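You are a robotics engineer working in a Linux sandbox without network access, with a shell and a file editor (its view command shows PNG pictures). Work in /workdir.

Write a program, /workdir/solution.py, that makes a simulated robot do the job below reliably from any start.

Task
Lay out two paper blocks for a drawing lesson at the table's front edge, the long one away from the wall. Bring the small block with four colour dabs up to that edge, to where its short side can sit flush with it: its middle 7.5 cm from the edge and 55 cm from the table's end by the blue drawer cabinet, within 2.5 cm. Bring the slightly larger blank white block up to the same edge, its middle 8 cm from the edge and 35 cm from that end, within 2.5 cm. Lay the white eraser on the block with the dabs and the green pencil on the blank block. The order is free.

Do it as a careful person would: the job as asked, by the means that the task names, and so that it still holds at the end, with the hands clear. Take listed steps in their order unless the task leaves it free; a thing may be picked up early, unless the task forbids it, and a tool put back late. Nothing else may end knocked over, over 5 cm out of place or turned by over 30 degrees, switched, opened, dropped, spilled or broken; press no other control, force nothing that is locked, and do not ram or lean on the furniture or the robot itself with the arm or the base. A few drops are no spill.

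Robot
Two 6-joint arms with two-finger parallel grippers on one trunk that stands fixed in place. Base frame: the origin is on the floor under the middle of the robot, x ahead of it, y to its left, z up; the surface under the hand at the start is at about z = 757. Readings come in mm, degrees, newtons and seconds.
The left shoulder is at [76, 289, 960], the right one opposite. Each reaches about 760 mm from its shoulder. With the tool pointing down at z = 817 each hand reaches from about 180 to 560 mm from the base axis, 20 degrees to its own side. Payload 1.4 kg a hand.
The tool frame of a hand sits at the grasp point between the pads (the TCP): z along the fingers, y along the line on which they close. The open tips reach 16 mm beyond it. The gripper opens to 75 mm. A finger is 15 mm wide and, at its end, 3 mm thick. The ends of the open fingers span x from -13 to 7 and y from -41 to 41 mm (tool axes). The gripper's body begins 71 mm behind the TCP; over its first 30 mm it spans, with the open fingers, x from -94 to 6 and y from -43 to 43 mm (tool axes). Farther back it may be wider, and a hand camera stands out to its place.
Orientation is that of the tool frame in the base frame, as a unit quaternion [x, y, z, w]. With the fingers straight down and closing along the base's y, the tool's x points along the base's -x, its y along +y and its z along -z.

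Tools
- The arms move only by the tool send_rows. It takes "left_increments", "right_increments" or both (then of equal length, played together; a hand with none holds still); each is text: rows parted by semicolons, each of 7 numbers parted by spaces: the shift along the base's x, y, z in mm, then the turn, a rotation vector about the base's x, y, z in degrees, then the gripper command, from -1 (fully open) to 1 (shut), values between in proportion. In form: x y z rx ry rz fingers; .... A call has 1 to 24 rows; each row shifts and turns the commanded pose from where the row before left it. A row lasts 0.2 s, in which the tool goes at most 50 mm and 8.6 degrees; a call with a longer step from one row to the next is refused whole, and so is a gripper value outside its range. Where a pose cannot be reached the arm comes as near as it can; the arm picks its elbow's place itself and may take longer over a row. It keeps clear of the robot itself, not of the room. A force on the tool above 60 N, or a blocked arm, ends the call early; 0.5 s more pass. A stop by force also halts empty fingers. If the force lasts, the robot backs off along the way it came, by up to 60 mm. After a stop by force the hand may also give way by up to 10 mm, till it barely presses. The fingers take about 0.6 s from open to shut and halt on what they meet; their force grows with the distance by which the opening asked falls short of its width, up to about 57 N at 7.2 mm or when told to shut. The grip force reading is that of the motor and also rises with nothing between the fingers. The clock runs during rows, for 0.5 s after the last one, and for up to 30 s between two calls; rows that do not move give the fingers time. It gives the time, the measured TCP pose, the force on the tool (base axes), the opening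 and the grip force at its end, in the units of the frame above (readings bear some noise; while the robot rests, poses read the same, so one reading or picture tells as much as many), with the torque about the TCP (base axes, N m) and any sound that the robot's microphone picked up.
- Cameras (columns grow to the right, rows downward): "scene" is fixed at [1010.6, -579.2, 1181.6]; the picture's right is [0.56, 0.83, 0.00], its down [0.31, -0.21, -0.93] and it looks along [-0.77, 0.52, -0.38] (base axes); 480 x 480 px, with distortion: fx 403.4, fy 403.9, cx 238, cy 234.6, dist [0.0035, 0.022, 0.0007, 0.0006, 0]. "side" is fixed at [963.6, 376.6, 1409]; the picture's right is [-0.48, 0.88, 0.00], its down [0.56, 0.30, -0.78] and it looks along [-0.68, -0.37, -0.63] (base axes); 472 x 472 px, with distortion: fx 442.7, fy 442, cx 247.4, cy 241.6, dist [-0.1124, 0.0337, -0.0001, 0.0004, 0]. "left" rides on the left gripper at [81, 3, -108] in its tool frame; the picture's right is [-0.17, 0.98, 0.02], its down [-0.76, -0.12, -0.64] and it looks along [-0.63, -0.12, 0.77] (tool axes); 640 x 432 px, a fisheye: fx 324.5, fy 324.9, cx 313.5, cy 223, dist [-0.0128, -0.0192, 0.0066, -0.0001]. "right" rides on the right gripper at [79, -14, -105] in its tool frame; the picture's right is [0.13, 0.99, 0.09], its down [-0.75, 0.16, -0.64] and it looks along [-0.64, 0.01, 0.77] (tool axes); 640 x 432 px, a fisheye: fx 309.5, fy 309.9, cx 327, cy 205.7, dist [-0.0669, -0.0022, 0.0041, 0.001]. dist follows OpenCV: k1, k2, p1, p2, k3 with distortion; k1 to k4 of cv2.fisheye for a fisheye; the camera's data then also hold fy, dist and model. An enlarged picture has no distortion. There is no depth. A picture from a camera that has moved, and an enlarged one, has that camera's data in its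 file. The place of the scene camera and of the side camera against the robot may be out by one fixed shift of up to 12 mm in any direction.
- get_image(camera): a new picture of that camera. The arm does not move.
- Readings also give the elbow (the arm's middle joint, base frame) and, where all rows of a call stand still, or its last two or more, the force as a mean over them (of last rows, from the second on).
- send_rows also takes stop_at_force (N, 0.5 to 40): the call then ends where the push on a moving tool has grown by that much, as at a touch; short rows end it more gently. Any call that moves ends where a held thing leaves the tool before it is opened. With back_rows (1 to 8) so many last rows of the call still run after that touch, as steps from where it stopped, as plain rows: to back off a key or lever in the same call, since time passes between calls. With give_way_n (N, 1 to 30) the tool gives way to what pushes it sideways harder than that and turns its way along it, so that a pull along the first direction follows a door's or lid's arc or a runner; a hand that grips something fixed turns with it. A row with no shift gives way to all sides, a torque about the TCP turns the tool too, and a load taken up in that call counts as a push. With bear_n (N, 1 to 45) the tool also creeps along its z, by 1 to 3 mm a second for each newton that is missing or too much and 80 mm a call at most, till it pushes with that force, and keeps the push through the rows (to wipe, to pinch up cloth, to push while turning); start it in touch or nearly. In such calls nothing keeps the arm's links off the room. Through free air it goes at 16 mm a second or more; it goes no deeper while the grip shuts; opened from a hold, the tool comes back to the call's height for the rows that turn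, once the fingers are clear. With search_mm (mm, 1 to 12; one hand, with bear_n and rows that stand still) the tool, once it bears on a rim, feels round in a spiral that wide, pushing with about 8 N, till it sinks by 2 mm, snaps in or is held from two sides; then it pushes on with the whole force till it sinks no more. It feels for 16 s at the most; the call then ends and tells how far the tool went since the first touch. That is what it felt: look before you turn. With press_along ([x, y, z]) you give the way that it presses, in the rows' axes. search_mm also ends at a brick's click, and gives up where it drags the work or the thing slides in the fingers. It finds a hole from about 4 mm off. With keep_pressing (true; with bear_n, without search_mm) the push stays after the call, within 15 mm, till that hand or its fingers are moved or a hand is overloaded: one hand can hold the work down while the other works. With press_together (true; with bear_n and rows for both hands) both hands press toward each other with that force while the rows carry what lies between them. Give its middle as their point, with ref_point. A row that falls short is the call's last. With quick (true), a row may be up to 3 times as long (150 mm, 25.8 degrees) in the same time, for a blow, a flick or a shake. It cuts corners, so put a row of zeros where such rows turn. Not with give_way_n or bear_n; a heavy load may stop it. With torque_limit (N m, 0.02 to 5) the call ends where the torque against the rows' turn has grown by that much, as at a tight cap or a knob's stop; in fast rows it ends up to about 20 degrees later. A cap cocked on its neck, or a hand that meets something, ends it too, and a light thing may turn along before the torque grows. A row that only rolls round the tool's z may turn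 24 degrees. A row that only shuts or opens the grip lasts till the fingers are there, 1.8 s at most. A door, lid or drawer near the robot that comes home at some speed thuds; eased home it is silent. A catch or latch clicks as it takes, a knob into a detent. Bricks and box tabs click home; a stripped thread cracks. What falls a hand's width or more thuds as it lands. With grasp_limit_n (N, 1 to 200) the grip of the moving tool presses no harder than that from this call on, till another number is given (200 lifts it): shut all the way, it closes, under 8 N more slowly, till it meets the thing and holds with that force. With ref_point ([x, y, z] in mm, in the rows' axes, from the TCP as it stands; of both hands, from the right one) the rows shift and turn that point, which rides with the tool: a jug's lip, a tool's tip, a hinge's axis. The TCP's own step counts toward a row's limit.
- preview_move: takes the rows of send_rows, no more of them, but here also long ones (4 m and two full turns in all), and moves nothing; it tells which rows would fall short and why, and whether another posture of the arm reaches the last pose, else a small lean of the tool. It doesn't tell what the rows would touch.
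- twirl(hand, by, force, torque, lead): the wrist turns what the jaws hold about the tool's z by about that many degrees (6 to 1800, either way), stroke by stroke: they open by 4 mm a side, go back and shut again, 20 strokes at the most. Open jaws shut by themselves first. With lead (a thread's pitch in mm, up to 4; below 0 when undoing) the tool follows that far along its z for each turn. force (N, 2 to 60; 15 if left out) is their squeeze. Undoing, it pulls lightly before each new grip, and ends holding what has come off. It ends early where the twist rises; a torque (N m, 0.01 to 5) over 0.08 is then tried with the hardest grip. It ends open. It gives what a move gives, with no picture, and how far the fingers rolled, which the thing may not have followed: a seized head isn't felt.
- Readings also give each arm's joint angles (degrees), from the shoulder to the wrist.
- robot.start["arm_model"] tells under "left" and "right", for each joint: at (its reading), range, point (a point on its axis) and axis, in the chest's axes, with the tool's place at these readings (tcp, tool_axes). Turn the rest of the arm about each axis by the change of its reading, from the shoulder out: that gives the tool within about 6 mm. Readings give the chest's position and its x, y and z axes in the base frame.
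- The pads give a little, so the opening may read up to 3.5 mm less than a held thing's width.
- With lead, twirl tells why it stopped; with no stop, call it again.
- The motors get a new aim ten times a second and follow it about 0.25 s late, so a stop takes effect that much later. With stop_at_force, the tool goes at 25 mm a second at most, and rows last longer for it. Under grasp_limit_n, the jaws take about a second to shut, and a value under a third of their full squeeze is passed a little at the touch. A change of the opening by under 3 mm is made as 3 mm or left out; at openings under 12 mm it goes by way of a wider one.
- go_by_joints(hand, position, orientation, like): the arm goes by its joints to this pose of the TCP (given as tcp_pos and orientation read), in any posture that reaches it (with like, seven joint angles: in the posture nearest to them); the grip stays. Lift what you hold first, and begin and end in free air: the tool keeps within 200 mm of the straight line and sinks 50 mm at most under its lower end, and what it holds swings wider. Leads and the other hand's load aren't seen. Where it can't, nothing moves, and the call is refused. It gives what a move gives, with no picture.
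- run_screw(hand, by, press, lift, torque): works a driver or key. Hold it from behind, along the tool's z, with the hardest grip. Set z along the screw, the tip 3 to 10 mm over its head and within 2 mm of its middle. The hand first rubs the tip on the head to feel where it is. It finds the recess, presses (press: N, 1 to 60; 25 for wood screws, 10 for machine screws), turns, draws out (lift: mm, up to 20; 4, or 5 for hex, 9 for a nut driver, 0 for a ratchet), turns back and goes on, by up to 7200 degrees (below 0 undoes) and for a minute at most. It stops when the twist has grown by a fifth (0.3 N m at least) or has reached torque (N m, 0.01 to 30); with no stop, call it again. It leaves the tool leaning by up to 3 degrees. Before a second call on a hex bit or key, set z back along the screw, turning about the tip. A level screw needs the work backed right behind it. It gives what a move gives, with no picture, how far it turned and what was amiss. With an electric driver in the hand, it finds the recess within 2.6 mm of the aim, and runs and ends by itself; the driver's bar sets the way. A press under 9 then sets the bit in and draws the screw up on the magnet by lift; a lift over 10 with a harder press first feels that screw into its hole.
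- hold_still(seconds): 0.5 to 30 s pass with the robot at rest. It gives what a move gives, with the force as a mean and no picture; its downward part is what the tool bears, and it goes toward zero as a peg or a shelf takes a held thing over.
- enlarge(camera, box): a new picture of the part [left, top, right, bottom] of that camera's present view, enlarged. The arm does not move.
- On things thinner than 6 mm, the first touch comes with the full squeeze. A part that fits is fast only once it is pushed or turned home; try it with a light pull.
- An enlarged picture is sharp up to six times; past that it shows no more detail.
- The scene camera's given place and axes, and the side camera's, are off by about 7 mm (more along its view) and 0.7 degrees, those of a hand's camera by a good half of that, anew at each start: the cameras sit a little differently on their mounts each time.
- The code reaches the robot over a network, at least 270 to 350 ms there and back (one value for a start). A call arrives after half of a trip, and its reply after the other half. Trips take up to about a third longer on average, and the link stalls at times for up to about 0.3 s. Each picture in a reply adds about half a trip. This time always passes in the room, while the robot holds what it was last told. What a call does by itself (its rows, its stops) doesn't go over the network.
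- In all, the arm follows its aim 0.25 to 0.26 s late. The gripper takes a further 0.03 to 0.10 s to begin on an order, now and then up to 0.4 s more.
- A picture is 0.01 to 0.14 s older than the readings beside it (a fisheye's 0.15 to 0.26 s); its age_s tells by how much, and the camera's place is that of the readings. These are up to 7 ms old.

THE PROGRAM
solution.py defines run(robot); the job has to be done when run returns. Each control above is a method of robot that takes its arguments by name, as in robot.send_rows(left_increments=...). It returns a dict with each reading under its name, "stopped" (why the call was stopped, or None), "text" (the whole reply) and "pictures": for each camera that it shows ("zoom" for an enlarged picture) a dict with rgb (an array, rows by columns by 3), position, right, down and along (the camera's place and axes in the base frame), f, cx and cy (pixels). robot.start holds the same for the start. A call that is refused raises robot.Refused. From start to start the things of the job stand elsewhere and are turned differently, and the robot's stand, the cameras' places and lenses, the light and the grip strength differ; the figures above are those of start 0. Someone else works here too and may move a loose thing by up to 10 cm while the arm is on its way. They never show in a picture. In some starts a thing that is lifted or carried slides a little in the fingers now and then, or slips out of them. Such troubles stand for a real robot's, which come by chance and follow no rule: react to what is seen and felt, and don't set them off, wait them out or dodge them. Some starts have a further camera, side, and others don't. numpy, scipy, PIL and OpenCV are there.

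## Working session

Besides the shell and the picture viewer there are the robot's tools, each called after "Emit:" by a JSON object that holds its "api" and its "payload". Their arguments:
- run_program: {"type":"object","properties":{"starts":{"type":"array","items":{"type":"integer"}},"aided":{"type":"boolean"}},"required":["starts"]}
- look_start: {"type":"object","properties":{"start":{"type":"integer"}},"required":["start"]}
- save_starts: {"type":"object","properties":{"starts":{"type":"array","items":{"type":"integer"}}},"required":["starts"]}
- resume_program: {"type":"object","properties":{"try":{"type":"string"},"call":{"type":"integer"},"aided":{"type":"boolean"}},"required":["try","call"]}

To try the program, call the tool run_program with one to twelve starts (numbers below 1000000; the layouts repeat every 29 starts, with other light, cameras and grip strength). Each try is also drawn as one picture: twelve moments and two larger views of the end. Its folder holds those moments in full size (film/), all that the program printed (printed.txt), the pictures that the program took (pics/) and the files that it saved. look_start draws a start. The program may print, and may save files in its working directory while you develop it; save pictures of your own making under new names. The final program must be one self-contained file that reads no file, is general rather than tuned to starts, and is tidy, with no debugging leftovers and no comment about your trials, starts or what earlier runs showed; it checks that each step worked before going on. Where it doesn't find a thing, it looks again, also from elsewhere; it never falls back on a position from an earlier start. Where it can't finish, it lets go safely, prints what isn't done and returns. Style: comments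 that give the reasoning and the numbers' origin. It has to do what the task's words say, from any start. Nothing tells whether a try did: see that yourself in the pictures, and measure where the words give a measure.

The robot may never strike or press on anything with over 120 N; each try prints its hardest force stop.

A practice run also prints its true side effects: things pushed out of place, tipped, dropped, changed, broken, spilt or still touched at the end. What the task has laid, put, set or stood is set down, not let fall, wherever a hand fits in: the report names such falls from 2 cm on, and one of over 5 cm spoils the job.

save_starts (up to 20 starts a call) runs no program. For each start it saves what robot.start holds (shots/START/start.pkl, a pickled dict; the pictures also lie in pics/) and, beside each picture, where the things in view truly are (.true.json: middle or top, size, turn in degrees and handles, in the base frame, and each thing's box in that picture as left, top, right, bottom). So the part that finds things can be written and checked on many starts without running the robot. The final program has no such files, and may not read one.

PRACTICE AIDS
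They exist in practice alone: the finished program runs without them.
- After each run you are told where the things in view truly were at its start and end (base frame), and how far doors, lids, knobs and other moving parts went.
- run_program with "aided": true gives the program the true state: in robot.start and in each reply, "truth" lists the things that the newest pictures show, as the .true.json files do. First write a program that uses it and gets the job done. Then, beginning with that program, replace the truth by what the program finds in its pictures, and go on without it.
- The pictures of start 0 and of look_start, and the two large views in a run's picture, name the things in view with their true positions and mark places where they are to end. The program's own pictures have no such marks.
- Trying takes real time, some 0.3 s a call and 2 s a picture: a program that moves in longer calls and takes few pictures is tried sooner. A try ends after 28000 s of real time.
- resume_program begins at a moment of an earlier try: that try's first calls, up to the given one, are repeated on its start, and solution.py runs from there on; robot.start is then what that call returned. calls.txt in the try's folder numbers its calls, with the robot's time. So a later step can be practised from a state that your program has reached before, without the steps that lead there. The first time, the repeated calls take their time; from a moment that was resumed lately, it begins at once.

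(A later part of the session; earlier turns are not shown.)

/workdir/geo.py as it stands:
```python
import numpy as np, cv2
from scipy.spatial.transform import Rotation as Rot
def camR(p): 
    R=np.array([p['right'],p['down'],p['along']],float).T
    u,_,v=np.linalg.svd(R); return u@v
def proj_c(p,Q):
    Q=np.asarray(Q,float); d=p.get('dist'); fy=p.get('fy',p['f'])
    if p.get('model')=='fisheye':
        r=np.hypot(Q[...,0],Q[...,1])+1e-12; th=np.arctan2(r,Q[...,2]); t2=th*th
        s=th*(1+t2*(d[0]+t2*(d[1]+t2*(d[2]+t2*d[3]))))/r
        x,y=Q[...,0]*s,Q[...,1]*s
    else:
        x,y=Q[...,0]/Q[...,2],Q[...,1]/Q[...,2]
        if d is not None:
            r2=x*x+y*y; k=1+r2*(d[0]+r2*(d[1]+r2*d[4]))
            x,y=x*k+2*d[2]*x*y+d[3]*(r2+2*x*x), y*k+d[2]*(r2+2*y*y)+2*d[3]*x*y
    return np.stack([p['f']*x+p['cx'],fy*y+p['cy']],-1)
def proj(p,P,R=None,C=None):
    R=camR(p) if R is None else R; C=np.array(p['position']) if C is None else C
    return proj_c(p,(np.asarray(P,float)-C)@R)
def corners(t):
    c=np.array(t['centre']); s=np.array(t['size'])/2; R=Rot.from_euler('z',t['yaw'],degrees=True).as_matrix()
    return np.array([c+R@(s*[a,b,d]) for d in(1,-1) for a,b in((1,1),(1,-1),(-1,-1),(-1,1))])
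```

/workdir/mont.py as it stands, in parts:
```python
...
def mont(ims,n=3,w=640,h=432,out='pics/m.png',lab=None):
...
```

View /workdir/pics/m.png

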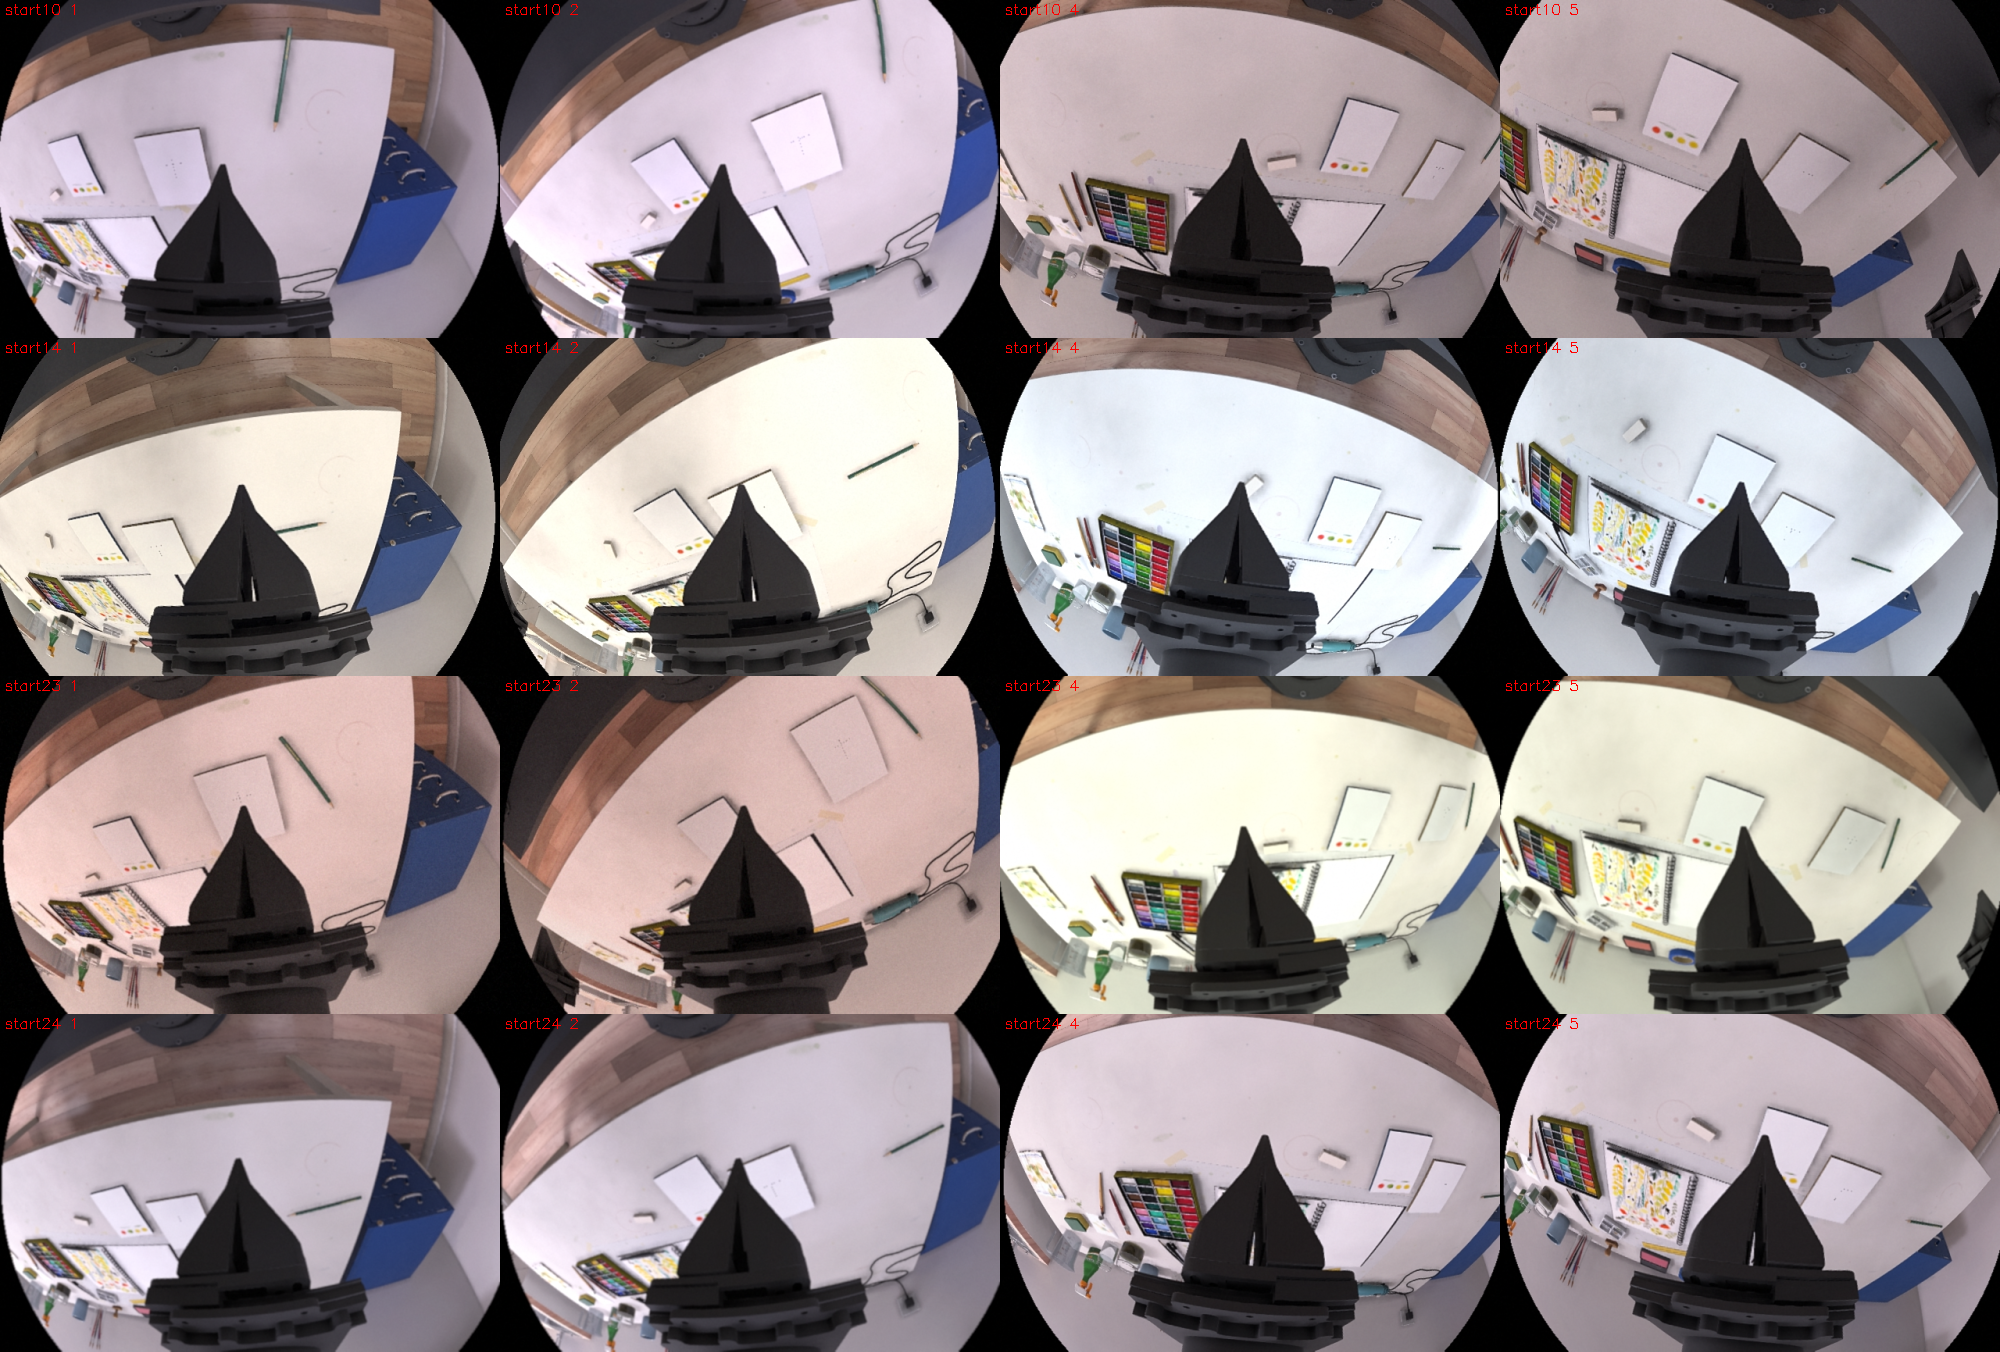

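View /workdir/pics/m2.png

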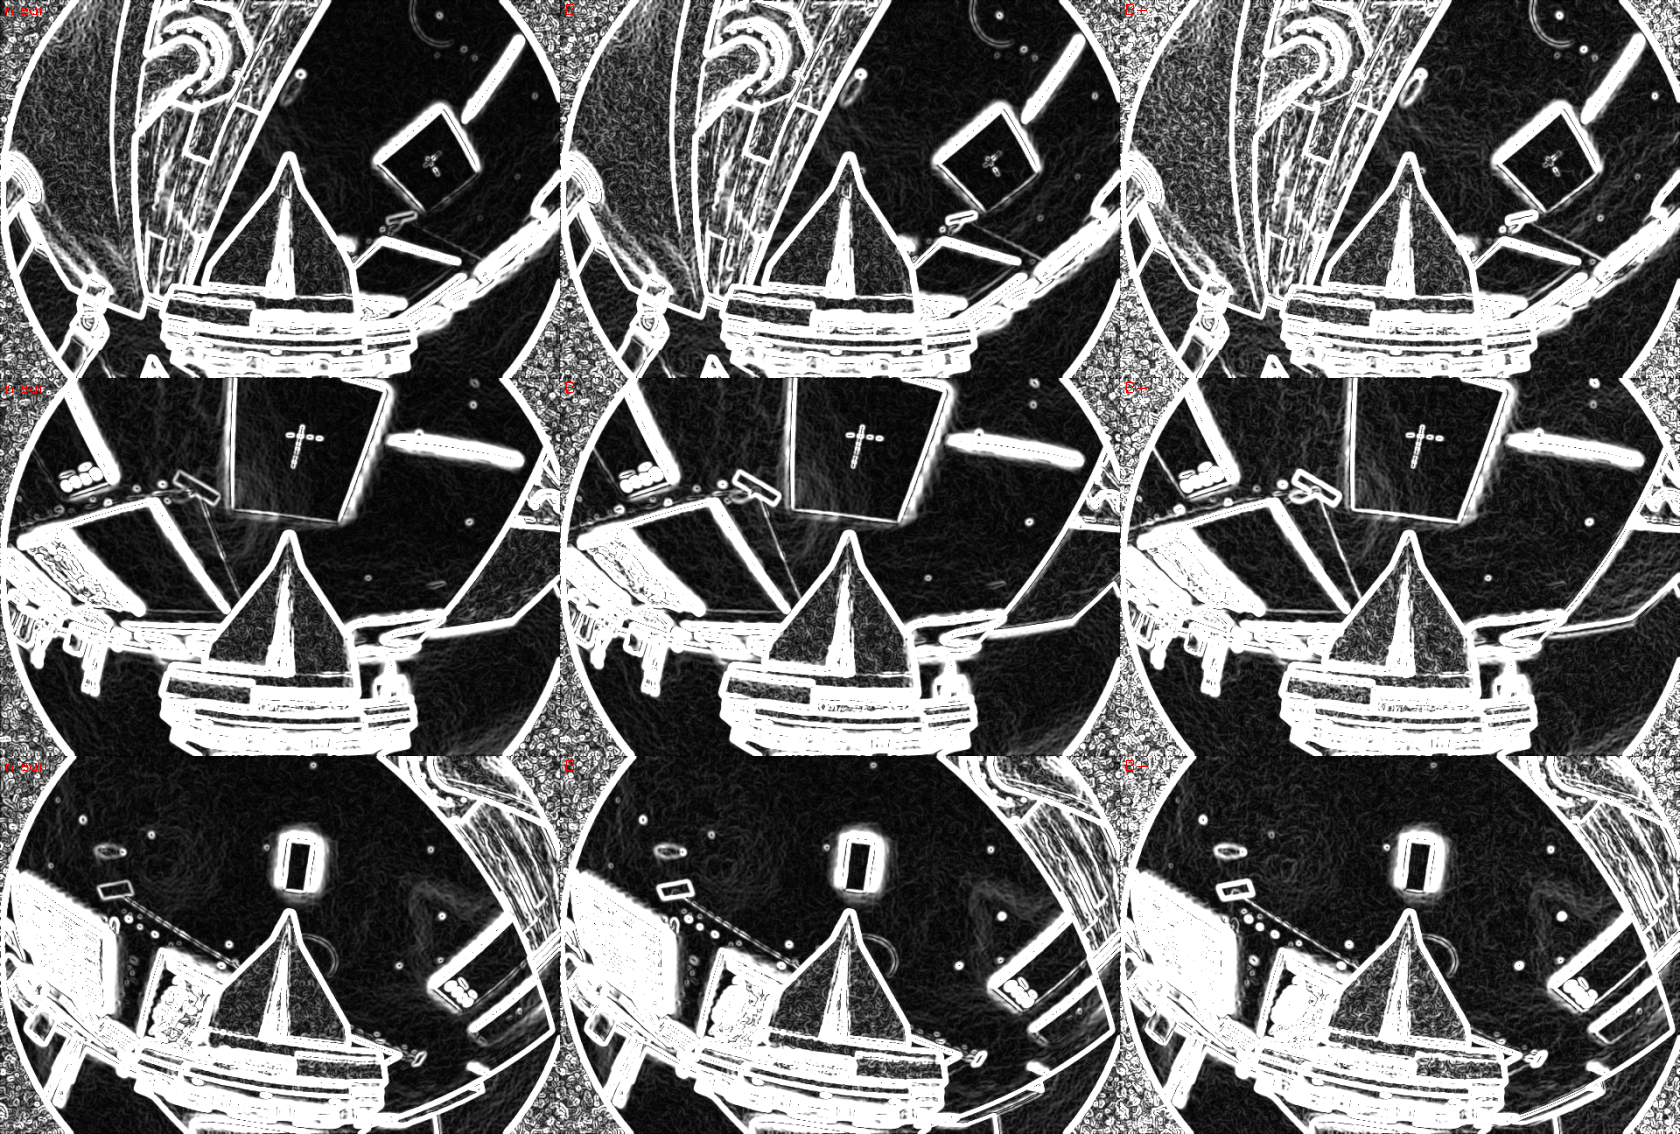

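```bash
cd /workdir; python3 - <<'E'
# carve the gripper's outline in tool axes from the pictures, to get a mask model
import pickle,glob,cv2,numpy as np,mont
from geo import *
ims=[]
def hulls(gap):
    H=[]
    for s in(1,-1):
        tip=[(x,s*(gap/2+y),16) for x in(-4,4) for y in(0,3)]
        neck=[(x,s*(gap/2+y),-8) for x in(-12,6) for y in(0,8)]
        root=[(x,s*(gap/2+y),-62) for x,y in((6,0),(6,3),(-40,0),(-40,40))]
        H+=[tip+neck,neck+root]
    H.append([(x,y,z) for x in(-94,6) for y in(-45,45) for z in(-64,-130)])
    return H
for f in sorted(glob.glob('runs/005_*/log.pkl'))[:3]:
    L=pickle.load(open(f,'rb'))
    for r in (L[1],L[4],L[7],[x for x in L[1:] if x['tag']=='at eraser'][0]):
        h=r['hand'];p=r['pictures'][h];st=r['state'];R=Rot.from_quat(st[h+'_orientation']).as_matrix();im=p['rgb'][...,::-1].copy()
        for H in hulls(st[h+'_finger_gap']):
            u=proj(p,np.array(H)@R.T+st[h+'_tcp_pos']); cv2.polylines(im,[cv2.convexHull(u.astype(np.int32))],True,(0,255,0))
        ims.append(im)
mont.mont(ims,4,480,324,lab=['']*12)
E
```

```text
(no output)
```

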